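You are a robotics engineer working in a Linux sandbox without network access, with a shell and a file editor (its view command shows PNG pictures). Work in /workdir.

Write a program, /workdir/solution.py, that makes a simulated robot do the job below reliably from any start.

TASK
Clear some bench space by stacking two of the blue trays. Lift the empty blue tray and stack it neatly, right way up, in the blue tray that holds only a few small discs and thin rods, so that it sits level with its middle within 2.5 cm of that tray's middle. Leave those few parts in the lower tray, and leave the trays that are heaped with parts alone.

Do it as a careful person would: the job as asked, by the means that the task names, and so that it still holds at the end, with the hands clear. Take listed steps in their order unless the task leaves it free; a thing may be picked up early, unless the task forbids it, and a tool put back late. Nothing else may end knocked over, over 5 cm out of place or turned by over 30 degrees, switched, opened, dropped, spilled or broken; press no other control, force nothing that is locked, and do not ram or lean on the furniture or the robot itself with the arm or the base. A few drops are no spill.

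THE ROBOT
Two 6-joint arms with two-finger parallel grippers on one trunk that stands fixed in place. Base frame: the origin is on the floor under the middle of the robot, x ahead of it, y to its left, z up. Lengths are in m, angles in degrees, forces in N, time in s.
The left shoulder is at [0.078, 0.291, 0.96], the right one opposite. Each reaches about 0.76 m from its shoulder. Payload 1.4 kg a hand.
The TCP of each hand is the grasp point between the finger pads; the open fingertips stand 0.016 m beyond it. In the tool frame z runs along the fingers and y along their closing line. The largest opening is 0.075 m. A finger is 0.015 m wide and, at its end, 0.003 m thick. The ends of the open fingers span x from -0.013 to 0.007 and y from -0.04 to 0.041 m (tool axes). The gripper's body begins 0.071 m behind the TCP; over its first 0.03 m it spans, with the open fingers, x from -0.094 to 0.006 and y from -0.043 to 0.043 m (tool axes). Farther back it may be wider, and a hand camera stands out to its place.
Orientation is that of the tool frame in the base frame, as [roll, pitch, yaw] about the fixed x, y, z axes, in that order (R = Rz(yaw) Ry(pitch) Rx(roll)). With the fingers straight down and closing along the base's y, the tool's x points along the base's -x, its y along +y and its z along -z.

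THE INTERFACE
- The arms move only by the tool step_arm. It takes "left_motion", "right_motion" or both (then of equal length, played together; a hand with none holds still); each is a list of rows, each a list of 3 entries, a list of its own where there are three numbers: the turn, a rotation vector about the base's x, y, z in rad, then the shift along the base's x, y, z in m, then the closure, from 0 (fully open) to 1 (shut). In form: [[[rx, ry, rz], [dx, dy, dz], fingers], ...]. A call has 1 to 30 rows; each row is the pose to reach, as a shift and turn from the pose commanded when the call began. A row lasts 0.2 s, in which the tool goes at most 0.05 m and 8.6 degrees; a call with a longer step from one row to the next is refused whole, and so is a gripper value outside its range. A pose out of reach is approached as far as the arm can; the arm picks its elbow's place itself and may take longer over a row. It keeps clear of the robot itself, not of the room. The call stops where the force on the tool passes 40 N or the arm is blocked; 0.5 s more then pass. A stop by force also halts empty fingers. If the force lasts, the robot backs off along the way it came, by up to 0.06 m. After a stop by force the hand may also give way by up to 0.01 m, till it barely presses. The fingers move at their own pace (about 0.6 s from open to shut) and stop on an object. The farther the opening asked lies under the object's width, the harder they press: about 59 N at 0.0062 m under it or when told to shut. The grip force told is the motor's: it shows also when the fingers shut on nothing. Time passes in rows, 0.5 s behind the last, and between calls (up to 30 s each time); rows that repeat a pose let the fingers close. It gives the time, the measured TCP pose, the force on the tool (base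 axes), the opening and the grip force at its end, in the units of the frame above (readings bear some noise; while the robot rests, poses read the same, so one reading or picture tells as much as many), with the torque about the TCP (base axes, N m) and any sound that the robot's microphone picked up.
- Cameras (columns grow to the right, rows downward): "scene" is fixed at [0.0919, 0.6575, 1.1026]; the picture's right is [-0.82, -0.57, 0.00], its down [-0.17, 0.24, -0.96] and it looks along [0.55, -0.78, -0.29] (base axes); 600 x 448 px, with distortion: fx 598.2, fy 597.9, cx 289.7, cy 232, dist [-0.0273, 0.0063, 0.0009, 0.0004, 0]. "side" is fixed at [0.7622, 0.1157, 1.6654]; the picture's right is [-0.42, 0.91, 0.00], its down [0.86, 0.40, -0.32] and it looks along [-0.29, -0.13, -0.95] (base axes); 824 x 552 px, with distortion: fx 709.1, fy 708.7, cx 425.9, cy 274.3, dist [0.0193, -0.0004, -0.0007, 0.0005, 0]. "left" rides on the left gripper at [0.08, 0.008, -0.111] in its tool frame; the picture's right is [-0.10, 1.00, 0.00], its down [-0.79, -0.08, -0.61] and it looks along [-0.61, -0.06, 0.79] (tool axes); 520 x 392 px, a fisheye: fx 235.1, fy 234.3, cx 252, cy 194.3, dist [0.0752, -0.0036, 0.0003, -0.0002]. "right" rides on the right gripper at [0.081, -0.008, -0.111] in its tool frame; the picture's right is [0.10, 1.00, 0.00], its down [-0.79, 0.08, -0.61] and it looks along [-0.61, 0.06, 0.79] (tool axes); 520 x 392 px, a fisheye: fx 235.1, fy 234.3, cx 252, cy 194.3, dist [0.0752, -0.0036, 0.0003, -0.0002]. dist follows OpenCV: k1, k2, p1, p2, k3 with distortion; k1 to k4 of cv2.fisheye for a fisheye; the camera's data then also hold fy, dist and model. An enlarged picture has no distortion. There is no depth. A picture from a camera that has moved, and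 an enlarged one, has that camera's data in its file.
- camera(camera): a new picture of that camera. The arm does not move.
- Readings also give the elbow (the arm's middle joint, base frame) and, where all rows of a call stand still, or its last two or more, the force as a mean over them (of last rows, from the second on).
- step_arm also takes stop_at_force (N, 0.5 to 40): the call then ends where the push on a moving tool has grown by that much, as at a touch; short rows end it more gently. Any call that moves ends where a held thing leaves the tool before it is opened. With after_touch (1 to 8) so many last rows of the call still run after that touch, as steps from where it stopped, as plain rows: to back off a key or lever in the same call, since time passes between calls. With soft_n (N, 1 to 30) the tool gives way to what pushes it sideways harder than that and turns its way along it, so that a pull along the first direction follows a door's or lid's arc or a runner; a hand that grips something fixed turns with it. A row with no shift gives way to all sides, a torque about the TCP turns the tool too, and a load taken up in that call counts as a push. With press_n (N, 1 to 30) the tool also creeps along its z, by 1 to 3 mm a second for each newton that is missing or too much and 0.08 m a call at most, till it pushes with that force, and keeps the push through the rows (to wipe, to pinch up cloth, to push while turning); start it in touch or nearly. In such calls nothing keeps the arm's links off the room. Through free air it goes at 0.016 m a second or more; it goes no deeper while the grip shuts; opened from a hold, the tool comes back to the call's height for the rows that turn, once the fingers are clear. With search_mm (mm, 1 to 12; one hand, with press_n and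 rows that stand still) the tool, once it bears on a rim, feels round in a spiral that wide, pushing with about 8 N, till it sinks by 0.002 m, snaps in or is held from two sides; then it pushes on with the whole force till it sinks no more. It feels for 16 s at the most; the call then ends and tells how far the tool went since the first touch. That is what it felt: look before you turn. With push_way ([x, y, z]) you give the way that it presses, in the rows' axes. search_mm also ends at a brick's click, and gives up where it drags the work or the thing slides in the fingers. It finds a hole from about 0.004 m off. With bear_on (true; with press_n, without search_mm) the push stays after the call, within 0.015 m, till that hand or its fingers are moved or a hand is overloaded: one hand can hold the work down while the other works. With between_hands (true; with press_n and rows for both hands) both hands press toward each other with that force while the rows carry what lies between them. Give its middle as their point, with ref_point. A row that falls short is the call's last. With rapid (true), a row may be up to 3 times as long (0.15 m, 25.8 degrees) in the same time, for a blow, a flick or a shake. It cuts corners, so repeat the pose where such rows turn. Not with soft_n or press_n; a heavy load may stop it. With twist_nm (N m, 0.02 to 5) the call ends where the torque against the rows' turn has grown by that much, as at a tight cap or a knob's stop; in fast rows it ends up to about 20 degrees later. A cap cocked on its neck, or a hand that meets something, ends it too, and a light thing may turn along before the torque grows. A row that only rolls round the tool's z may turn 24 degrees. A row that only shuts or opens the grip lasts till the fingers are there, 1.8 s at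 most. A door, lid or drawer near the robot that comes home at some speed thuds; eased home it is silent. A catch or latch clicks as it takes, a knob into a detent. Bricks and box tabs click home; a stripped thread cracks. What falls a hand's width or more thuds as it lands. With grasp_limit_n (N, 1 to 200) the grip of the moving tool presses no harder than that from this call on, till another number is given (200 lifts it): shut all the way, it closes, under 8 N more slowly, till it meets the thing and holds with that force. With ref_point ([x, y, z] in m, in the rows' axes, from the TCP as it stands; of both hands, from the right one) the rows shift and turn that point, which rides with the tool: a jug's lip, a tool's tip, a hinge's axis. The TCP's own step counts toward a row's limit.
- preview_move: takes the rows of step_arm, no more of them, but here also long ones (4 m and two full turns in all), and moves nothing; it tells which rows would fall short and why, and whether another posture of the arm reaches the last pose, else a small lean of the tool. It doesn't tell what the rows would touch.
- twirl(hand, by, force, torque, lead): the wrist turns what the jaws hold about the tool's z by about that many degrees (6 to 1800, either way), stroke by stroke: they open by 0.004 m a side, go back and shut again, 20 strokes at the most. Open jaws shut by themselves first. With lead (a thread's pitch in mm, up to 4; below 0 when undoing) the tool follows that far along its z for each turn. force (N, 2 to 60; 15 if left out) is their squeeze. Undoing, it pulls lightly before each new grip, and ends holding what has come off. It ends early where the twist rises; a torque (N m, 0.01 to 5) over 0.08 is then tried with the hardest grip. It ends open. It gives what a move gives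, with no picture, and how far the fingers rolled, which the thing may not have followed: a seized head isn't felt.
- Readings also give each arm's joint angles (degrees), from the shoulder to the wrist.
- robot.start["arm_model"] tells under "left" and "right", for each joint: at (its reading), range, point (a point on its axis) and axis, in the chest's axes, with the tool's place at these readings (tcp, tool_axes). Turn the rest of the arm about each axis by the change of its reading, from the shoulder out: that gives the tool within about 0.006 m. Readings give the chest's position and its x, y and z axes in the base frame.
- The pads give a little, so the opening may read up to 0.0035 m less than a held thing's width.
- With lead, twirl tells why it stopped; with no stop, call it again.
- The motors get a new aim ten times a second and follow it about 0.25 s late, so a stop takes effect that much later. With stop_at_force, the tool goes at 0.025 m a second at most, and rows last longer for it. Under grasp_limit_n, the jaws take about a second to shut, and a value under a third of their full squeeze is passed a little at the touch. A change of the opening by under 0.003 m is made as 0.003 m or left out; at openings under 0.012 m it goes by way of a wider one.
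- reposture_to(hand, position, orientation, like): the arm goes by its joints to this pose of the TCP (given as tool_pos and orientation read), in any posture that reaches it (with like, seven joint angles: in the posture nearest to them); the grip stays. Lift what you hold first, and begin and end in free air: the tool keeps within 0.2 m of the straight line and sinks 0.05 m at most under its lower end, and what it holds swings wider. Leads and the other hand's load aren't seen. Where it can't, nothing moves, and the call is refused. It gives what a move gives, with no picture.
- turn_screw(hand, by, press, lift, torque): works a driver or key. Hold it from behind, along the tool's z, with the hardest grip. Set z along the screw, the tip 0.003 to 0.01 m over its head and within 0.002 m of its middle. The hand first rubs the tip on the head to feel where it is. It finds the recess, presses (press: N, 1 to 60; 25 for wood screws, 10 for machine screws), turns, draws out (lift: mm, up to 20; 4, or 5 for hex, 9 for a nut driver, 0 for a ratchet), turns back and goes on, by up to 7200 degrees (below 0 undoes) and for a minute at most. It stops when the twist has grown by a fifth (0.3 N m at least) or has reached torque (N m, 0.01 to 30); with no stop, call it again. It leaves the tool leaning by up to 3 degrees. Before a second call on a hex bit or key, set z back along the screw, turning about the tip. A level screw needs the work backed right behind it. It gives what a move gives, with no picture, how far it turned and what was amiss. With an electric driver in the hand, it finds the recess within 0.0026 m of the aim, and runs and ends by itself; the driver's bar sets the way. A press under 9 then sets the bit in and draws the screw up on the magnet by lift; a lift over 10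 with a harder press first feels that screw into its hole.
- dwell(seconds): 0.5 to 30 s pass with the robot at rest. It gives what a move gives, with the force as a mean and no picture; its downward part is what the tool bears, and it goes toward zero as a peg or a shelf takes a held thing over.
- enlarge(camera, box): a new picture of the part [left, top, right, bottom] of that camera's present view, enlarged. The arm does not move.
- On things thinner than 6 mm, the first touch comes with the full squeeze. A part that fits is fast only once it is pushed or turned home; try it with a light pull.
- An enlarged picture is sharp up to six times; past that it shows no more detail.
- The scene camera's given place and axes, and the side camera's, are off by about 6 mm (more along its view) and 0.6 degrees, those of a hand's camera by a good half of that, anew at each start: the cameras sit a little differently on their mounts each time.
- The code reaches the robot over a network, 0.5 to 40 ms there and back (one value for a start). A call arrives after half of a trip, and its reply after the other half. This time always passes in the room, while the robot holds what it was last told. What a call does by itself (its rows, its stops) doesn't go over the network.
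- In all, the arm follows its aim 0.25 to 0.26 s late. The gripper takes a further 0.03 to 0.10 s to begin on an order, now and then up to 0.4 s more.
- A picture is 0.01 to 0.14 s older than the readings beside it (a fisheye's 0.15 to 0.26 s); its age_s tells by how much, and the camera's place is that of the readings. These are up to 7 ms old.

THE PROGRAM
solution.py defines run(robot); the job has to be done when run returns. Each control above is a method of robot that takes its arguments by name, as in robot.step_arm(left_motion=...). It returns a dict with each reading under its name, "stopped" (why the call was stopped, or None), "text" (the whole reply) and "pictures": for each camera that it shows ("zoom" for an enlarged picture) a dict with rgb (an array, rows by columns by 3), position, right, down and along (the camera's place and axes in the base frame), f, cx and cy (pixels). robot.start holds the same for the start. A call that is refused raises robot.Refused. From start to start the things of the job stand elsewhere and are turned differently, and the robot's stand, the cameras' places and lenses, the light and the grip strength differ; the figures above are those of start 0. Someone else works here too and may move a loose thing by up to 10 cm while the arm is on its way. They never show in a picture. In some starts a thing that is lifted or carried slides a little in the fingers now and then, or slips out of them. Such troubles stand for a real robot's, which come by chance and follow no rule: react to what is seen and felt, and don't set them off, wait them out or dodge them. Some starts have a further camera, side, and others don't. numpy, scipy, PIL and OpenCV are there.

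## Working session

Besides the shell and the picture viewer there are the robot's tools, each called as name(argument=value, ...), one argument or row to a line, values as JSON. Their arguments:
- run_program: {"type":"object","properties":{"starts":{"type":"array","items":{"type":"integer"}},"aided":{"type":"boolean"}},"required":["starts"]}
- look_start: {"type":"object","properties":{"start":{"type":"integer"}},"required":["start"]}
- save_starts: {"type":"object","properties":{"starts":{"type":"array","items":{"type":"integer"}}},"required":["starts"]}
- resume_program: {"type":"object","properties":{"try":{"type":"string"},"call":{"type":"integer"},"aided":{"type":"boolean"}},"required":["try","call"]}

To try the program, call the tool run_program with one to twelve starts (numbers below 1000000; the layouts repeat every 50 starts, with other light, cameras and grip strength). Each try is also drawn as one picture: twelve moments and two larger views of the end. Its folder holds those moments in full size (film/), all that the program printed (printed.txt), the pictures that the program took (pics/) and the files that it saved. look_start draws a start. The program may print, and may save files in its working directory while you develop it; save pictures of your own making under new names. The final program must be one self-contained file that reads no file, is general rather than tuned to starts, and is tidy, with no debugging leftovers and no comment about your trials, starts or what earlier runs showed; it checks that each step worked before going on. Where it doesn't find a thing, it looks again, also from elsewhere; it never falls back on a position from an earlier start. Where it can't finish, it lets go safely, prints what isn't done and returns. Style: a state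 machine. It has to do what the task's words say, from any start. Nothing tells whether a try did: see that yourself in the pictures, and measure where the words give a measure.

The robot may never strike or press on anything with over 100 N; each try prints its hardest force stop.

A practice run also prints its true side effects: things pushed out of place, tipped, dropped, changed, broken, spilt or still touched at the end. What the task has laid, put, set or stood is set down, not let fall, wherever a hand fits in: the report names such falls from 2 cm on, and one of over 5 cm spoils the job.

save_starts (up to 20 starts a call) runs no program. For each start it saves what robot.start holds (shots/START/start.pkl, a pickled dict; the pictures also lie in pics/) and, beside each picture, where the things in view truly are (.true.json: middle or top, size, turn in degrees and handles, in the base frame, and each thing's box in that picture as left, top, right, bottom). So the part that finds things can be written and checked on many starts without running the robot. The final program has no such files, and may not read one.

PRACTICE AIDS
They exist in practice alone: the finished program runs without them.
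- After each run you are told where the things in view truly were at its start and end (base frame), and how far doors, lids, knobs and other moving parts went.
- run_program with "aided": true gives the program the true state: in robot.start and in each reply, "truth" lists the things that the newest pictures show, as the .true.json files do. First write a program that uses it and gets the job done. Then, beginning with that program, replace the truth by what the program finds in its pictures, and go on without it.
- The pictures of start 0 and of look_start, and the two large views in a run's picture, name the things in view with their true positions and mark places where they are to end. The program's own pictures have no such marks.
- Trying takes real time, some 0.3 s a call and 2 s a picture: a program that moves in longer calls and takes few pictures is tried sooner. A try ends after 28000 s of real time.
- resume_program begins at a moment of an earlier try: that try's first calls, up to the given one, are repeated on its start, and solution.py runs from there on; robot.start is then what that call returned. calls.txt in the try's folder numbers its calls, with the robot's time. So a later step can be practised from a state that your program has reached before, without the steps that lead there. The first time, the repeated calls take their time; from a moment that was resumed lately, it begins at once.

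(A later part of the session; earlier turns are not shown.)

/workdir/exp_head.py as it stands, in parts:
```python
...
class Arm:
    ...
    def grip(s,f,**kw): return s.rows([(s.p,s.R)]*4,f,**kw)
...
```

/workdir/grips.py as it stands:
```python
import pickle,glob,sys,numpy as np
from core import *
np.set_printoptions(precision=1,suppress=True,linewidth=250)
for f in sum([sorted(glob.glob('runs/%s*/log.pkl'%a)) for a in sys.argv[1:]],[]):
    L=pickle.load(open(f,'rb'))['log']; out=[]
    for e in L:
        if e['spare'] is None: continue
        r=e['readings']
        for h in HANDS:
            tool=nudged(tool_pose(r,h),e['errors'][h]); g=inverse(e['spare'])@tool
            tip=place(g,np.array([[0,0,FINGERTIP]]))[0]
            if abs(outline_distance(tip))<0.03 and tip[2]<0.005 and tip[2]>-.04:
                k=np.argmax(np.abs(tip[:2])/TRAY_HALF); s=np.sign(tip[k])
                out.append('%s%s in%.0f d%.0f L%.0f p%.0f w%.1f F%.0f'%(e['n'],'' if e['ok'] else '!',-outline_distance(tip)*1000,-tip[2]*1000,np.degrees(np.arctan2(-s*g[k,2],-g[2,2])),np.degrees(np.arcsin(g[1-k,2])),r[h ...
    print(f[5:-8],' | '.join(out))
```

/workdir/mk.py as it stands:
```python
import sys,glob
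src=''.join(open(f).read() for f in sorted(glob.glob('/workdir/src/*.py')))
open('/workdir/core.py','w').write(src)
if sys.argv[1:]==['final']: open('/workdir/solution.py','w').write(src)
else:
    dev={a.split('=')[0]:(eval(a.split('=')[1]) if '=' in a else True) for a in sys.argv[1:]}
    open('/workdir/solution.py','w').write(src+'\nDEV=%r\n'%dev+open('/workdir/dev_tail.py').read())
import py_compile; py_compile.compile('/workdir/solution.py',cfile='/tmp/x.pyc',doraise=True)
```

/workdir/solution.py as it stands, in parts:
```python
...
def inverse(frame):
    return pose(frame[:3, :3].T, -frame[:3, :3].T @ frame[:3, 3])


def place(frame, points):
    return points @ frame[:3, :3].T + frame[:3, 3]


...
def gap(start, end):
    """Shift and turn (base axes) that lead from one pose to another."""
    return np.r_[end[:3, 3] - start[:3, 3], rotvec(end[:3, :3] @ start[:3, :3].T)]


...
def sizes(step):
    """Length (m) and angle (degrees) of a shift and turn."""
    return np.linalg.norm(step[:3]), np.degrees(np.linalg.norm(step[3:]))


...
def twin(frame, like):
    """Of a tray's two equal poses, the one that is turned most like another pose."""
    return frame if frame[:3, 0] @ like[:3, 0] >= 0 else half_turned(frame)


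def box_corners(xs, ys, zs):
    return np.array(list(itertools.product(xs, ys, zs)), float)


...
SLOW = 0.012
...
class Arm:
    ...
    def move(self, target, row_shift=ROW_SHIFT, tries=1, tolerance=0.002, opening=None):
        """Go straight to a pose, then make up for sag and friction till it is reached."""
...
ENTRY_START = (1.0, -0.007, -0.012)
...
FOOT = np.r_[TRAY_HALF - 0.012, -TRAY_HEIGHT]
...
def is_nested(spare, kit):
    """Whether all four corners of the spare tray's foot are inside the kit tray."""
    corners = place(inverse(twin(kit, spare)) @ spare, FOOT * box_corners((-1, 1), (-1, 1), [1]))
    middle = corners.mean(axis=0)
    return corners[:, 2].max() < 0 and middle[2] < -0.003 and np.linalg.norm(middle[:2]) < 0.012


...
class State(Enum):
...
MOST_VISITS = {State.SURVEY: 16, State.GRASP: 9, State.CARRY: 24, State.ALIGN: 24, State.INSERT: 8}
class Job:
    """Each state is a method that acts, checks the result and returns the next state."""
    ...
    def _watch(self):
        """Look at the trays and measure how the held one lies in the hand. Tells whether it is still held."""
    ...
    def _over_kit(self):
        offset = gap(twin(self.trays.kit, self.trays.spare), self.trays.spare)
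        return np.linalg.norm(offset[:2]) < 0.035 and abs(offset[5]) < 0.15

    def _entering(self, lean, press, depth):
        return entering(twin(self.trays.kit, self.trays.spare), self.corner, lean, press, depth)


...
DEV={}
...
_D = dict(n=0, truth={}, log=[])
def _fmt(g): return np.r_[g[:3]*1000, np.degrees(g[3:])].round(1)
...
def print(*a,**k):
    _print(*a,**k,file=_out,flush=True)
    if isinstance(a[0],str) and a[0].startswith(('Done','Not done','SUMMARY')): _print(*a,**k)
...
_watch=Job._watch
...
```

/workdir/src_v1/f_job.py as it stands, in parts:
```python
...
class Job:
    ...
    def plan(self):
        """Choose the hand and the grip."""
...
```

run_program(
  starts=[9,13,15,12,17,19],
  aided=true,
)

```text
start 9: the program ran to its end; ended at 79 s after 111 calls; force stops 0; side effects: none; picture: runs/018_start9/film.png
truly, at the start (base frame, m): spare tray middle [0.62, -0.109, 0.768], turned 135.0 degrees; kit tray middle [0.519, 0.208, 0.768], turned 149.0 degrees; insulating sleeve middle [0.482, 0.259, 0.755], turned -129.0 degrees; insulating sleeve middle [0.496, 0.283, 0.755], turned -120.0 degrees; wired heater core middle [0.503, 0.145, 0.757], turned -120.0 degrees; wired heater core middle [0.487, 0.112, 0.757], turned -124.0 degrees; wired heater core middle [0.52, 0.179, 0.757], turned -116.0 degrees; insulating sleeve middle [0.51, 0.306, 0.755], turned -111.0 degrees
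truly, at the end (base frame, m): spare tray middle [0.521, 0.205, 0.796], turned 149.0 degrees; kit tray middle [0.52, 0.205, 0.768], turned 149.0 degrees
truly, parts that move: middle left small parts cabinet drawer slides from 0 (shut) to 125 (open) mm: 0 at the start, 0 to 0 on the way, 0 at the end; bottom left small parts cabinet drawer slides from 0 (shut) to 125 (open) mm: 0 at the start, 0 to 0 on the way, 0 at the end; top left small parts cabinet drawer slides from 0 (shut) to 125 (open) mm: 0 at the start, 0 to 0 on the way, 0 at the end; middle second small parts cabinet drawer slides from 0 (shut) to 125 (open) mm: 0 at the start, 0 to 0 on the way, 0 at the end; bottom second small parts cabinet drawer slides from 0 (shut) to 125 (open) mm: 0 at the start, 0 to 0 on the way, 0 at the end; top second small parts cabinet drawer slides from 0 (shut) to 125 (open) mm: 0 at the start, 0 to 0 on the way, 0 at the end
Done: the empty tray sits level in the tray with the few parts.
SUMMARY SURV:2 CHOO:1 APPR:1 GRAS:1 LIFT:1 CARR:2 ALIG:2 INSE:1 RELE:1 fails 0

start 13: the program ran to its end; ended at 92 s after 115 calls; force stops 0; side effects: none; picture: runs/018_start13/film.png
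truly, at the start (base frame, m): spare tray middle [0.613, -0.053, 0.768], turned 135.0 degrees; kit tray middle [0.486, 0.205, 0.768], turned -137.0 degrees; insulating sleeve middle [0.39, 0.223, 0.755], turned -37.0 degrees; insulating sleeve middle [0.409, 0.204, 0.755], turned -46.0 degrees; insulating sleeve middle [0.427, 0.184, 0.755], turned -55.0 degrees; wired heater core middle [0.515, 0.198, 0.757], turned -42.0 degrees; wired heater core middle [0.542, 0.173, 0.757], turned -46.0 degrees; wired heater core middle [0.57, 0.148, 0.757], turned -50.0 degrees; plastic shell middle [0.669, 0.45, 0.869], turned 45.0 degrees; plastic shell middle [0.69, 0.472, 0.869], turned 49.0 degrees; fibre wick middle [0.738, 0.383, 0.867], turned 45.0 degrees
truly, at the end (base frame, m): spare tray middle [0.49, 0.205, 0.796], turned -137.0 degrees; kit tray middle [0.49, 0.204, 0.768], turned -137.0 degrees; top left small parts cabinet drawer middle [0.7, 0.481, 0.984], slid to 0.0 (shut 0.0, open 0.125)
truly, parts that move: top left small parts cabinet drawer slides from 0 (shut) to 125 (open) mm: 0 at the start, 0 to 0 on the way, 0 at the end; middle left small parts cabinet drawer slides from 0 (shut) to 125 (open) mm: 0 at the start, 0 to 0 on the way, 0 at the end; bottom left small parts cabinet drawer slides from 0 (shut) to 125 (open) mm: 0 at the start, 0 to 0 on the way, 0 at the end; bottom second small parts cabinet drawer slides from 0 (shut) to 125 (open) mm: 0 at the start, 0 to 0 on the way, 0 at the end; middle second small parts cabinet drawer slides from 0 (shut) to 125 (open) mm: 0 at the start, 0 to 0 on the way, 0 at the end
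Done: the empty tray sits level in the tray with the few parts.
SUMMARY SURV:3 CHOO:2 APPR:2 GRAS:1 LIFT:1 CARR:2 ALIG:1 INSE:1 RELE:1 fails 0

start 15: the program ran to its end; ended at 76 s after 103 calls; force stops 0; side effects: none; picture: runs/018_start15/film.png
truly, at the start (base frame, m): spare tray middle [0.617, -0.113, 0.768], turned 135.0 degrees; kit tray middle [0.474, 0.234, 0.768], turned -62.0 degrees; insulating sleeve middle [0.43, 0.146, 0.755], turned 38.0 degrees; insulating sleeve middle [0.454, 0.158, 0.755], turned 29.0 degrees; insulating sleeve middle [0.478, 0.171, 0.755], turned 20.0 degrees; wired heater core middle [0.489, 0.259, 0.757], turned 33.0 degrees; wired heater core middle [0.52, 0.279, 0.757], turned 29.0 degrees; wired heater core middle [0.551, 0.298, 0.757], turned 25.0 degrees
truly, at the end (base frame, m): spare tray middle [0.472, 0.227, 0.797], turned 117.0 degrees; kit tray middle [0.471, 0.227, 0.768], turned -62.0 degrees
truly, parts that move: middle left small parts cabinet drawer slides from 0 (shut) to 125 (open) mm: 0 at the start, 0 to 0 on the way, 0 at the end; bottom left small parts cabinet drawer slides from 0 (shut) to 125 (open) mm: 0 at the start, 0 to 0 on the way, 0 at the end; top left small parts cabinet drawer slides from 0 (shut) to 125 (open) mm: 0 at the start, 0 to 0 on the way, 0 at the end; middle second small parts cabinet drawer slides from 0 (shut) to 125 (open) mm: 0 at the start, 0 to 0 on the way, 0 at the end; bottom second small parts cabinet drawer slides from 0 (shut) to 125 (open) mm: 0 at the start, 0 to 0 on the way, 0 at the end; top second small parts cabinet drawer slides from 0 (shut) to 125 (open) mm: 0 at the start, 0 to 0 on the way, 0 at the end; bottom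 third small parts cabinet drawer slides from 0 (shut) to 125 (open) mm: 0 at the start, 0 to 0 on the way, 0 at the end; middle third small parts cabinet drawer slides from 0 (shut) to 125 (open) mm: 0 at the start, 0 to 0 on the way, 0 at the end
Done: the empty tray sits level in the tray with the few parts.
SUMMARY SURV:2 CHOO:1 APPR:1 GRAS:1 LIFT:1 CARR:2 ALIG:1 INSE:1 RELE:1 fails 0

start 12: the program ran to its end; ended at 73 s after 97 calls; force stops 0; side effects: none; picture: runs/018_start12/film.png
truly, at the start (base frame, m): spare tray middle [0.6, -0.144, 0.768], turned 135.0 degrees; kit tray middle [0.505, 0.122, 0.768], turned 139.0 degrees; insulating sleeve middle [0.477, 0.178, 0.755], turned -139.0 degrees; insulating sleeve middle [0.495, 0.199, 0.755], turned -130.0 degrees; insulating sleeve middle [0.512, 0.219, 0.755], turned -121.0 degrees; wired heater core middle [0.501, 0.092, 0.757], turned -126.0 degrees; wired heater core middle [0.479, 0.062, 0.757], turned -130.0 degrees; wired heater core middle [0.457, 0.032, 0.757], turned -133.0 degrees; plastic shell middle [0.704, 0.415, 0.869], turned 45.0 degrees; disc tub lid middle [0.764, 0.085, 0.798], turned -45.0 degrees; plastic shell middle [0.725, 0.436, 0.869], turned 49.0 degrees; fibre wick middle [0.774, 0.347, 0.867], turned 45.0 degrees; disc tub middle [0.764, 0.085, 0.775], turned -45.0 degrees; top left small parts cabinet drawer middle [0.735, 0.446, 0.984], slid to 0.0 (shut 0.0, open 0.125); middle left small parts cabinet drawer middle [0.735, 0.446, 0.887], slid to 0.0 (shut 0.0, open 0.125)
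truly, at the end (base frame, m): spare tray middle [0.504, 0.126, 0.796], turned 139.0 degrees; kit tray middle [0.504, 0.126, 0.768], turned 140.0 degrees
truly, parts that move: top left small parts cabinet drawer slides from 0 (shut) to 125 (open) mm: 0 at the start, 0 to 0 on the way, 0 at the end; middle left small parts cabinet drawer slides from 0 (shut) to 125 (open) mm: 0 at the start, 0 to 0 on the way, 0 at the end
Done: the empty tray sits level in the tray with the few parts.
SUMMARY SURV:2 CHOO:1 APPR:1 GRAS:1 LIFT:1 CARR:2 ALIG:1 INSE:1 RELE:1 fails 0

start 17: the program ran to its end; ended at 74 s after 98 calls; force stops 0; side effects: none; picture: runs/018_start17/film.png
truly, at the start (base frame, m): spare tray middle [0.578, -0.074, 0.768], turned 135.0 degrees; kit tray middle [0.421, 0.224, 0.768], turned -45.0 degrees; insulating sleeve middle [0.406, 0.127, 0.755], turned 55.0 degrees; insulating sleeve middle [0.425, 0.146, 0.755], turned 46.0 degrees; wired heater core middle [0.427, 0.253, 0.757], turned 50.0 degrees; insulating sleeve middle [0.444, 0.165, 0.755], turned 37.0 degrees; wired heater core middle [0.451, 0.281, 0.757], turned 46.0 degrees; wired heater core middle [0.475, 0.309, 0.757], turned 42.0 degrees; disc tub lid middle [0.728, 0.191, 0.798], turned -45.0 degrees; disc tub middle [0.728, 0.191, 0.775], turned -45.0 degrees
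truly, at the end (base frame, m): spare tray middle [0.42, 0.22, 0.797], turned 135.0 degrees; kit tray middle [0.42, 0.221, 0.768], turned -45.0 degrees
truly, parts that move: middle left small parts cabinet drawer slides from 0 (shut) to 125 (open) mm: 0 at the start, 0 to 0 on the way, 0 at the end; bottom left small parts cabinet drawer slides from 0 (shut) to 125 (open) mm: 0 at the start, 0 to 0 on the way, 0 at the end; top left small parts cabinet drawer slides from 0 (shut) to 125 (open) mm: 0 at the start, 0 to 0 on the way, 0 at the end
Done: the empty tray sits level in the tray with the few parts.
SUMMARY SURV:2 CHOO:1 APPR:1 GRAS:1 LIFT:1 CARR:2 ALIG:1 INSE:1 RELE:1 fails 0

start 19: the program ran to its end; ended at 134 s after 186 calls; force stops 0; side effects: none; picture: runs/018_start19/film.png
truly, at the start (base frame, m): spare tray middle [0.702, -0.172, 0.768], turned 135.0 degrees; kit tray middle [0.542, 0.071, 0.768], turned -46.0 degrees; insulating sleeve middle [0.525, -0.025, 0.755], turned 54.0 degrees; wired heater core middle [0.55, 0.1, 0.757], turned 49.0 degrees; insulating sleeve middle [0.545, -0.006, 0.755], turned 45.0 degrees; insulating sleeve middle [0.564, 0.012, 0.755], turned 36.0 degrees; wired heater core middle [0.574, 0.128, 0.757], turned 45.0 degrees; wired heater core middle [0.599, 0.155, 0.757], turned 41.0 degrees
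truly, at the end (base frame, m): spare tray middle [0.546, 0.07, 0.796], turned 133.0 degrees; kit tray middle [0.545, 0.071, 0.768], turned -47.0 degrees
Done: the empty tray sits level in the tray with the few parts.
SUMMARY SURV:3 CHOO:2 APPR:2 GRAS:2 LIFT:2 SET_:1 RELE:2 CARR:2 ALIG:3 INSE:2 fails 0
```

```bash
cd /workdir && cut -c1-210 runs/018_start19/dev.txt; python grips.py 018
```

```text
SURVEY t=0
  #1 identify ok 2.3s S(703 -172 786 y134.7 t0.1)[702 -172 786 y135 t0] K(544 70 786 y133.3 t0.1)[542 71 786 y134 t0] 1.00 1.00
CHOOSE t=7
    right swing 0  grip [  0. 135.  -7.] z [-0.   -0.53 -0.85] err [-2.3  5.7 -0.8 -0.7  1.2  0.8] w 0.033
APPROACH t=7
  #2 track ok 0.5s S(703 -173 786 y134.7 t0.8)[702 -172 786 y135 t0] K(544 70 786 y133.4 t0.1)[542 71 786 y134 t0] 1.00 0.99
GRASP t=15
  #3 track ok 0.5s S(702 -173 786 y134.7 t0.9)[702 -172 786 y135 t0] K(544 70 786 y133.4 t0.1)[542 71 786 y134 t0] 0.98 1.00
  #4 track ok 0.5s S(702 -173 786 y134.7 t0.9)[702 -172 786 y135 t0] K(544 70 786 y133.4 t0.1)[542 71 786 y134 t0] 0.96 1.00
  #5 track ok 0.5s S(702 -173 786 y134.7 t0.9)[702 -172 786 y135 t0] K(544 70 786 y133.4 t0.1)[542 71 786 y134 t0] 0.96 1.00
    right swing 0  grip [  0. 135.  -7.] z [-0.   -0.53 -0.85] err [ 1.2 -0.1  0.8 -1.3  0.4  0.3] w 0.0084
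LIFT t=27
  #6 track ok 0.8s S(705 -176 815 y134.4 t13.5)[702 -177 816 y135 t14] K(544 69 786 y133.3 t0.1)[542 71 786 y134 t0] 0.96 0.99
    right swing 13  grip [  0. 133.   6.] z [ 0.03 -0.7  -0.71] err [ 6.9  3.1 -1.6 -0.5  1.3  1.1] w 0.0087
SET_ASIDE t=31
RELEASE t=35
SURVEY t=42
  #7 track ok 0.5s S(705 -175 786 y134.2 t0.4)[704 -173 786 y135 t0] K(544 69 786 y133.3 t0.1)[542 71 786 y134 t0] 0.98 1.00
CHOOSE t=47
    right swing 0  grip [  0. 135.  -7.] z [-0.   -0.53 -0.85] err [-5.7  5.4  0.5 -0.8  0.9  0.5] w 0.0327
APPROACH t=47
  #8 track ok 0.6s S(705 -175 787 y134.2 t0.8)[704 -173 786 y135 t0] K(544 69 786 y133.4 t0.1)[542 71 786 y134 t0] 1.00 0.99
GRASP t=53
  #9 track ok 0.5s S(705 -175 787 y134.2 t0.9)[704 -173 786 y135 t0] K(544 70 786 y133.4 t0.1)[542 71 786 y134 t0] 0.98 1.00
  #10 track ok 0.5s S(705 -175 787 y134.2 t1.0)[704 -173 786 y135 t0] K(544 69 786 y133.4 t0.1)[542 71 786 y134 t0] 0.95 1.00
  #11 track ok 0.5s S(705 -175 786 y134.2 t0.9)[704 -173 786 y135 t0] K(544 69 786 y133.4 t0.1)[542 71 786 y134 t0] 0.97 1.00
    right swing 0  grip [  0. 135.  -7.] z [-0.   -0.53 -0.85] err [ 1.9 -0.5  1.7 -1.3  0.5  0.2] w 0.0087
LIFT t=67
  #12 track ok 0.5s S(705 -178 848 y133.9 t2.4)[704 -177 848 y134 t2] K(544 69 786 y133.3 t0.1)[542 71 786 y134 t0] 0.91 1.00
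  #13 track ok 0.5s S(705 -178 860 y133.9 t0.5)[704 -176 860 y134 t0] K(544 69 786 y133.3 t0.1)[542 71 786 y134 t0] 0.90 1.00
    right swing 1  grip [  0. 134.  -1.] z [ 0.01 -0.55 -0.84] err [ 1.2 -0.2  0.7 -1.2  1.1  0.6] w 0.0084
CARRY t=74
  #14 track ok 0.5s S(626 -60 861 y133.2 t0.5)[624 -59 861 y133 t1] K(544 70 786 y133.4 t0.1)[542 71 786 y134 t0] 0.95 1.00
    right swing 2  grip [ -0. 137.  -1.] z [ 0.01 -0.55 -0.83] err [ 0.7 -7.2  0.1 -1.4  0.8  0.5] w 0.0084
CARRY t=78
  #15 track ok 0.4s S(547 66 858 y133.2 t1.0)[544 67 858 y133 t1] K(544 69 787 y133.2 t0.0)[542 71 786 y134 t0] 0.97 1.00
    right swing 2  grip [  1. 137.  -3.] z [ 0.   -0.56 -0.83] err [  1.7 -10.   -3.5  -2.2   0.4   0.5] w 0.0084
ALIGN t=83
  #16 track ok 0.4s S(542 63 848 y133.3 t5.3)[540 64 848 y134 t6] K(544 70 786 y133.2 t0.0)[542 71 786 y134 t0] 0.99 1.00
    right swing 2  grip [  0. 137.  -2.] z [ 0.   -0.56 -0.83] err [ 1.9 -9.9 -2.9 -2.2  0.4  0.5] w 0.0087 rel [-3.3  6.1 61.7  3.   4.4  0.1] corners [26.4 40.  11.7 25.3]
INSERT t=87
  #17 track ok 1.6s S(544 73 820 y132.5 t2.2)[542 74 820 y133 t2] K(544 71 786 y133.5 t0.0)[542 72 786 y134 t0] 0.96 0.99
    right swing 2  grip [ -0. 137.  -3.] z [ 0.04 -0.53 -0.85] err [ 0.3 -9.3 -0.3 -2.   1.   0.7] w 0.0084 rel [ 1.4 -0.8 34.9 -1.8  1.3 -1. ] corners [ 5.1 -3.   0.9 -7.1]
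ALIGN t=99
  #18 track ok 0.4s S(541 68 856 y132.3 t2.3)[538 71 856 y133 t2] K(544 70 787 y133.2 t0.0)[542 71 786 y133 t0] 0.98 1.00
    right swing 5  grip [  0. 134.  -6.] z [ 0.07 -0.5  -0.86] err [ 1.7 -8.7 -1.9 -2.   0.5  0.6] w 0.0081 rel [ 1.5  3.4 69.5  0.8 -2.2 -0.9] corners [28.1 31.8 35.3 39. ]
ALIGN t=104
  #19 track ok 0.5s S(538 69 848 y133.0 t5.0)[535 71 848 y133 t5] K(544 70 787 y133.2 t0.0)[542 71 786 y133 t0] 0.96 1.00
    right swing 5  grip [  1. 134.  -6.] z [ 0.08 -0.5  -0.86] err [ 1.6 -7.4 -1.  -1.8  0.5  0.7] w 0.0081 rel [ 3.2  5.  61.7  3.1 -3.9 -0.2] corners [12.2 26.4 25.3 39.4]
INSERT t=108
  #20 track ok 0.5s S(548 69 816 y133.2 t0.4)[547 70 815 y133 t1] K(547 71 785 y133.2 t0.0)[546 71 786 y133 t0] 0.97 1.00
    right swing 5  grip [  1. 135.  -6.] z [ 0.07 -0.5  -0.86] err [ 0.9 -8.7 -0.8 -1.8  0.6  0.8] w 0.0081 rel [-2.   0.4 30.5 -0.4  0.1 -0. ] corners [-4.3 -6.4 -4.6 -6.7]
RELEASE t=122
SURVEY t=129
  #21 track ok 0.7s S(547 69 815 y133.2 t0.1)[546 70 814 y133 t1] K(546 70 786 y133.4 t0.0)[545 71 786 y133 t0] 1.00 1.00
Done: the empty tray sits level in the tray with the few parts.
SUMMARY SURV:3 CHOO:2 APPR:2 GRAS:2 LIFT:2 SET_:1 RELE:2 CARR:2 ALIG:3 INSE:2 fails 0
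018_start12 4 in13 d13 L32 p-0 w32.9 F0 | 5 in17 d21 L32 p-0 w20.0 F0 | 6 in19 d20 L32 p-0 w8.4 F57 | 7 in20 d20 L32 p-0 w8.4 F57 | 8 in17 d21 L32 p0 w8.4 F57 | 9 in17 d21 L32 p-0 w8.4 F57 | 10 in17 d20 L32 p0 w8.4 F57
018_start13 6 in12 d12 L32 p-15 w33.5 F0 | 7 in17 d22 L32 p-15 w20.5 F0 | 8 in17 d22 L31 p-15 w8.5 F56 | 9 in20 d23 L31 p-14 w8.5 F56 | 10 in18 d24 L31 p-14 w8.5 F56 | 11 in19 d24 L31 p-14 w8.5 F56 | 12 in19 d25 L31 p-14 w8.5 F56
018_start15 4 in12 d13 L32 p0 w32.5 F0 | 5 in17 d20 L32 p-0 w19.6 F0 | 6 in19 d12 L34 p-0 w8.7 F50 | 7 in19 d12 L34 p-0 w8.7 F50 | 8 in20 d12 L35 p3 w8.7 F50 | 9 in18 d12 L35 p3 w8.7 F50 | 10 in19 d14 L35 p3 w8.7 F50 | 11 in15 d12 L35 p3 w8.7 F50
018_start17 4 in13 d11 L32 p0 w32.6 F0 | 5 in18 d19 L32 p-1 w19.6 F0 | 6 in16 d22 L32 p-1 w8.3 F56 | 7 in14 d20 L32 p-0 w8.3 F56 | 8 in14 d21 L32 p0 w8.3 F56 | 9 in15 d22 L32 p-0 w8.3 F56 | 10 in13 d22 L32 p-0 w8.3 F56
018_start19 4 in12 d15 L32 p-0 w33.0 F0 | 5 in17 d20 L32 p-0 w20.1 F0 | 6 in20 d5 L45 p2 w8.7 F52 | 10 in13 d17 L32 p-0 w32.7 F0 | 11 in15 d19 L32 p0 w19.8 F0 | 12 in17 d15 L33 p0 w8.4 F52 | 13 in17 d14 L33 p0 w8.4 F52 | 14 in14 d14 L34 p0 w8.4 F52 | 15 in14 d16 L34 p0 w8.4 F52 | 16 in15 d16 L34 p0 w8.7 F52 | 17 in14 d17 L32 p2 w8.4 F52 | 18 in16 d20 L30 p4 w8.1 F52 | 19 in17 d20 L30 p4 w8.1 F52 | 20 in16 d20 L30 p4 w8.1 F52
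018_start9 4 in13 d12 L32 p-0 w32.5 F0 | 5 in17 d19 L32 p-0 w19.5 F0 | 6 in19 d22 L35 p1 w8.6 F55 | 7 in19 d22 L35 p1 w8.6 F55 | 8 in19 d22 L35 p-0 w8.6 F56 | 9 in19 d19 L34 p0 w8.6 F55 | 10 in19 d19 L35 p2 w8.6 F55 | 11 in19 d19 L35 p2 w8.6 F55 | 12 in17 d20 L35 p3 w8.6 F55
```

```bash
cd /workdir && cat > exp_rep.py <<'E'

MOST_VISITS[State.INSERT]=99; MOST_VISITS[State.ALIGN]=99
_RES=[]
def _variant(self): return DEV['seq'][min(self.visits[State.INSERT]-(0 if _D.get('aligning') else 1),len(DEV['seq'])-1)]
def _align(self):
    _D['aligning']=True; near,side,press=_variant(self); _D['aligning']=False
    away = np.abs(self.grip[:2, 3]).argmax()
    self.corner = np.full(2, float(side))
    self.corner[away] = near*np.sign(self.grip[away, 3])
    self.arm.move(self._entering(*ENTRY_START) @ self.grip, SLOW, 3)
    if not self._watch(): return State.SET_ASIDE
    if not self._over_kit(): return State.LIFT
    length, angle = sizes(gap(self._entering(*ENTRY_START), self.trays.spare))
    return State.INSERT if length < 0.005 and angle < 1.5 else State.ALIGN
Job.align=_align
def _insert(self):
    v=_variant(self); p=v[2]/1000; k0=self.trays.kit
    for step in [(1.0, -0.007, 0.008), (1.0, p, 0.008), (0.6, p, 0.008), (0.3, p, 0.008), (0.0, p-.001, 0.010)]:
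        if not self.arm.move(self._entering(*step) @ self.grip, SLOW / 3, 3, 0.0015): break
    if not self._watch(): return State.SET_ASIDE
    rel=inverse(twin(self.trays.kit,self.trays.spare))@self.trays.spare
    c=place(rel, FOOT*box_corners((-1,1),(-1,1),[1]))[:,2]*1000; t=_D['truth'].get('spare tray',dict(centre=[0,0,0],tilt=0))
    _RES.append('%s%s%d:%s max%.0f z%.0f t%d k%.0f sw%.0f'%('N' if v[0]>0 else 'F','+' if v[1]>0 else '-',v[2],'ok' if is_nested(self.trays.spare,self.trays.kit) else 'BAD',c.max(),t['centre'][2]*1000,t['tilt'],sizes(gap(k0,self.trays.kit))[0]*1000,sizes(gap(self.plan.grip,self.grip))[1]))
    print('   INSERTED',_RES[-1],c.round(1),_fmt(gap(np.eye(4),rel)))
    if self.visits[State.INSERT]>=len(DEV['seq']): print('SUMMARY',' | '.join(_RES)); return State.END
    return State.ALIGN
Job.insert=_insert
E
python mk.py "seq=[(1,1,3),(-1,-1,3),(1,-1,3),(-1,1,3),(1,1,3),(-1,-1,3),(1,-1,3),(-1,1,3)]" && cat exp_rep.py >> solution.py
```

```text
(no output)
```

run_program(
  starts=[19,15,1,9],
  aided=true,
)

```text
start 19: the program ran to its end; ended at 252 s after 363 calls; force stops 0; side effects: spare tray is still touched; picture: runs/019_start19/film.png
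truly, at the start (base frame, m): spare tray middle [0.702, -0.172, 0.768], turned 135.0 degrees; kit tray middle [0.542, 0.071, 0.768], turned -46.0 degrees; insulating sleeve middle [0.525, -0.025, 0.755], turned 54.0 degrees; wired heater core middle [0.55, 0.1, 0.757], turned 49.0 degrees; insulating sleeve middle [0.545, -0.006, 0.755], turned 45.0 degrees; insulating sleeve middle [0.564, 0.012, 0.755], turned 36.0 degrees; wired heater core middle [0.574, 0.128, 0.757], turned 45.0 degrees; wired heater core middle [0.599, 0.155, 0.757], turned 41.0 degrees
truly, at the end (base frame, m): spare tray middle [0.538, 0.069, 0.797], turned 131.0 degrees; kit tray middle [0.538, 0.069, 0.768], turned -49.0 degrees; disc tub lid middle [0.799, 0.12, 0.798], turned -45.0 degrees; disc tub middle [0.799, 0.12, 0.775], turned -45.0 degrees
SUMMARY N+3:ok max-5 z796 t0 k4 sw10 | F-3:ok max-3 z797 t1 k3 sw10 | N-3:ok max-6 z797 t0 k2 sw11 | F+3:ok max-3 z797 t2 k7 sw13 | N+3:ok max-4 z797 t1 k5 sw15 | F-3:ok max-2 z797 t2 k6 sw17 | N-3:ok max-5 z797 t0 k3 sw17 | F+3:ok max-4 z797 t1 k7 sw17
SUMMARY SURV:2 CHOO:2 APPR:2 GRAS:2 LIFT:2 SET_:1 RELE:1 CARR:2 ALIG:13 INSE:8 fails 0

start 15: the program ran to its end; ended at 195 s after 280 calls; force stops 0; side effects: spare tray is still touched; kit tray is still touched; picture: runs/019_start15/film.png
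truly, at the start (base frame, m): spare tray middle [0.617, -0.113, 0.768], turned 135.0 degrees; kit tray middle [0.474, 0.234, 0.768], turned -62.0 degrees; insulating sleeve middle [0.43, 0.146, 0.755], turned 38.0 degrees; insulating sleeve middle [0.454, 0.158, 0.755], turned 29.0 degrees; insulating sleeve middle [0.478, 0.171, 0.755], turned 20.0 degrees; wired heater core middle [0.489, 0.259, 0.757], turned 33.0 degrees; wired heater core middle [0.52, 0.279, 0.757], turned 29.0 degrees; wired heater core middle [0.551, 0.298, 0.757], turned 25.0 degrees
truly, at the end (base frame, m): spare tray middle [0.465, 0.234, 0.798], turned 116.0 degrees; kit tray middle [0.465, 0.235, 0.768], turned -63.0 degrees; plastic shell middle [0.669, 0.521, 0.869], turned 45.0 degrees; disc tub lid middle [0.728, 0.191, 0.798], turned -45.0 degrees; disc tub middle [0.728, 0.191, 0.775], turned -45.0 degrees; fibre wick middle [0.738, 0.454, 0.867], turned 45.0 degrees; plastic shell middle [0.69, 0.543, 0.869], turned 49.0 degrees; bottom left small parts cabinet drawer middle [0.7, 0.552, 0.79], slid to 0.0 (shut 0.0, open 0.125); middle left small parts cabinet drawer middle [0.7, 0.552, 0.887], slid to 0.0 (shut 0.0, open 0.125); bottom second small parts cabinet drawer middle [0.768, 0.484, 0.79], slid to 0.0 (shut 0.0, open 0.125); middle second small parts cabinet drawer middle [0.768, 0.484, 0.887], slid to 0.0 (shut 0.0, open 0.125); insulating sleeve middle [0.806, 0.384, 0.861], turned 45.0 degrees; top left small parts cabinet drawer middle [0.7, 0.552, 0.984], slid to 0.0 (shut 0.0, open 0.125); bottom third small parts cabinet drawer middle [0.837, 0.415, 0.79], slid to 0.0 (shut 0.0, open 0.125); top second small parts cabinet drawer middle [0.768, 0.484,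 0.984], slid to 0.0 (shut 0.0, open 0.125); middle third small parts cabinet drawer middle [0.837, 0.415, 0.887], slid to 0.0 (shut 0.0, open 0.125)
truly, parts that move: middle left small parts cabinet drawer slides from 0 (shut) to 125 (open) mm: 0 at the start, 0 to 0 on the way, 0 at the end; bottom left small parts cabinet drawer slides from 0 (shut) to 125 (open) mm: 0 at the start, 0 to 0 on the way, 0 at the end; middle second small parts cabinet drawer slides from 0 (shut) to 125 (open) mm: 0 at the start, 0 to 0 on the way, 0 at the end; bottom second small parts cabinet drawer slides from 0 (shut) to 125 (open) mm: 0 at the start, 0 to 0 on the way, 0 at the end; top left small parts cabinet drawer slides from 0 (shut) to 125 (open) mm: 0 at the start, 0 to 0 on the way, 0 at the end; top second small parts cabinet drawer slides from 0 (shut) to 125 (open) mm: 0 at the start, 0 to 0 on the way, 0 at the end; bottom third small parts cabinet drawer slides from 0 (shut) to 125 (open) mm: 0 at the start, 0 to 0 on the way, 0 at the end; middle third small parts cabinet drawer slides from 0 (shut) to 125 (open) mm: 0 at the start, 0 to 0 on the way, 0 at the end
SUMMARY N+3:ok max-4 z797 t1 k6 sw3 | F-3:ok max-3 z798 t1 k5 sw4 | N-3:BAD max9 z802 t3 k4 sw6 | F+3:ok max-4 z797 t1 k4 sw7 | N+3:ok max-3 z798 t1 k5 sw10 | F-3:ok max-2 z799 t1 k4 sw10 | N-3:ok max-5 z798 t0 k4 sw10 | F+3:ok max-0 z798 t1 k6 sw10
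SUMMARY SURV:1 CHOO:1 APPR:1 GRAS:1 LIFT:1 CARR:2 ALIG:9 INSE:8 fails 0

start 1: the program ran to its end; ended at 216 s after 283 calls; force stops 0; side effects: spare tray is still touched; picture: runs/019_start1/film.png
truly, at the start (base frame, m): spare tray middle [0.611, -0.064, 0.768], turned 135.0 degrees; kit tray middle [0.511, 0.255, 0.768], turned -140.0 degrees; insulating sleeve middle [0.416, 0.278, 0.755], turned -40.0 degrees; insulating sleeve middle [0.433, 0.258, 0.755], turned -49.0 degrees; insulating sleeve middle [0.451, 0.237, 0.755], turned -58.0 degrees; wired heater core middle [0.539, 0.246, 0.757], turned -45.0 degrees; wired heater core middle [0.565, 0.22, 0.757], turned -49.0 degrees; wired heater core middle [0.591, 0.194, 0.757], turned -53.0 degrees
truly, at the end (base frame, m): spare tray middle [0.51, 0.252, 0.801], turned -142.0 degrees; kit tray middle [0.504, 0.254, 0.768], turned -142.0 degrees; disc tub lid middle [0.764, 0.156, 0.798], turned -45.0 degrees; disc tub middle [0.764, 0.156, 0.775], turned -45.0 degrees; plastic shell middle [0.704, 0.486, 0.869], turned 45.0 degrees; fibre wick middle [0.774, 0.418, 0.867], turned 45.0 degrees; plastic shell middle [0.725, 0.507, 0.869], turned 49.0 degrees; bottom left small parts cabinet drawer middle [0.735, 0.517, 0.79], slid to 0.0 (shut 0.0, open 0.125)
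truly, parts that move: middle left small parts cabinet drawer slides from 0 (shut) to 125 (open) mm: 0 at the start, 0 to 0 on the way, 0 at the end; bottom left small parts cabinet drawer slides from 0 (shut) to 125 (open) mm: 0 at the start, 0 to 0 on the way, 0 at the end; bottom second small parts cabinet drawer slides from 0 (shut) to 125 (open) mm: 0 at the start, 0 to 0 on the way, 0 at the end; middle second small parts cabinet drawer slides from 0 (shut) to 125 (open) mm: 0 at the start, 0 to 0 on the way, 0 at the end
SUMMARY N+3:ok max-6 z797 t0 k2 sw2 | F-3:ok max-2 z798 t2 k8 sw1 | N-3:ok max-7 z797 t1 k3 sw1 | F+3:ok max-5 z798 t1 k6 sw2 | N+3:ok max-7 z797 t0 k3 sw2 | F-3:ok max-4 z798 t2 k6 sw1 | N-3:ok max-7 z798 t0 k3 sw1 | F+3:ok max-1 z801 t1 k2 sw1
SUMMARY SURV:1 CHOO:1 APPR:1 GRAS:1 LIFT:1 CARR:2 ALIG:9 INSE:8 fails 0

start 9: the program ran to its end; ended at 229 s after 326 calls; force stops 0; side effects: spare tray is still touched; picture: runs/019_start9/film.png
truly, at the start (base frame, m): spare tray middle [0.62, -0.109, 0.768], turned 135.0 degrees; kit tray middle [0.519, 0.208, 0.768], turned 149.0 degrees; insulating sleeve middle [0.482, 0.259, 0.755], turned -129.0 degrees; insulating sleeve middle [0.496, 0.283, 0.755], turned -120.0 degrees; wired heater core middle [0.503, 0.145, 0.757], turned -120.0 degrees; wired heater core middle [0.487, 0.112, 0.757], turned -124.0 degrees; wired heater core middle [0.52, 0.179, 0.757], turned -116.0 degrees; insulating sleeve middle [0.51, 0.306, 0.755], turned -111.0 degrees
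truly, at the end (base frame, m): spare tray middle [0.511, 0.219, 0.796], turned 151.0 degrees; kit tray middle [0.51, 0.219, 0.768], turned 151.0 degrees; disc tub lid middle [0.764, 0.156, 0.798], turned -45.0 degrees; disc tub middle [0.764, 0.156, 0.775], turned -45.0 degrees; plastic shell middle [0.704, 0.486, 0.869], turned 45.0 degrees; fibre wick middle [0.774, 0.418, 0.867], turned 45.0 degrees; plastic shell middle [0.725, 0.507, 0.869], turned 49.0 degrees; bottom left small parts cabinet drawer middle [0.735, 0.517, 0.79], slid to 0.0 (shut 0.0, open 0.125); middle left small parts cabinet drawer middle [0.735, 0.517, 0.887], slid to 0.0 (shut 0.0, open 0.125); bottom second small parts cabinet drawer middle [0.804, 0.448, 0.79], slid to 0.0 (shut 0.0, open 0.125); middle second small parts cabinet drawer middle [0.804, 0.448, 0.887], slid to 0.0 (shut 0.0, open 0.125); top left small parts cabinet drawer middle [0.735, 0.517, 0.984], slid to 0.0 (shut 0.0, open 0.125)
truly, parts that move: middle left small parts cabinet drawer slides from 0 (shut) to 125 (open) mm: 0 at the start, 0 to 0 on the way, 0 at the end; bottom left small parts cabinet drawer slides from 0 (shut) to 125 (open) mm: 0 at the start, 0 to 0 on the way, 0 at the end; bottom second small parts cabinet drawer slides from 0 (shut) to 125 (open) mm: 0 at the start, 0 to 0 on the way, 0 at the end; middle second small parts cabinet drawer slides from 0 (shut) to 125 (open) mm: 0 at the start, 0 to 0 on the way, 0 at the end; top left small parts cabinet drawer slides from 0 (shut) to 125 (open) mm: 0 at the start, 0 to 0 on the way, 0 at the end; top second small parts cabinet drawer slides from 0 (shut) to 125 (open) mm: 0 at the start, 0 to 0 on the way, 0 at the end
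SUMMARY N+3:ok max-6 z796 t1 k4 sw3 | F-3:ok max-5 z797 t1 k5 sw3 | N-3:ok max-5 z796 t1 k6 sw3 | F+3:BAD max2 z796 t4 k6 sw5 | N+3:ok max-6 z796 t1 k4 sw5 | F-3:ok max-3 z797 t1 k5 sw6 | N-3:ok max-5 z797 t1 k6 sw6 | F+3:ok max-6 z796 t1 k4 sw6
SUMMARY SURV:2 CHOO:2 APPR:2 GRAS:2 LIFT:2 SET_:1 RELE:1 CARR:2 ALIG:9 INSE:8 fails 0
```

```bash
cd /workdir; ls; wc -l src/*; cat mk.py
```

```text
bad.pkl
core.py
dev_tail.py
devlib.py
exp_funnel.py
exp_head.py
exp_press.py
exp_press2.py
exp_rep.py
exp_slide.py
full.py
good_v1.py
grips.py
kin.py
mk.py
mont.py
nest.py
pics
replay.py
runs
shape.py
shots
solution.py
src
src_v1
start0
summ.py
t1.py
t10.py
t11.py
t12.py
t2.py
t3.py
t4.py
t5.py
t6.py
t7.py
t8.py
t9.py
ws.py
zoom.py
  171 src/a_geom.py
  283 src/b_vision.py
  214 src/c_arm.py
  146 src/d_trays.py
  146 src/e_plan.py
  230 src/f_job.py
 1190 total
import sys,glob
src=''.join(open(f).read() for f in sorted(glob.glob('/workdir/src/*.py')))
open('/workdir/core.py','w').write(src)
if sys.argv[1:]==['final']: open('/workdir/solution.py','w').write(src)
else:
    dev={a.split('=')[0]:(eval(a.split('=')[1]) if '=' in a else True) for a in sys.argv[1:]}
    open('/workdir/solution.py','w').write(src+'\nDEV=%r\n'%dev+open('/workdir/dev_tail.py').read())
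import py_compile; py_compile.compile('/workdir/solution.py',cfile='/tmp/x.pyc',doraise=True)
```

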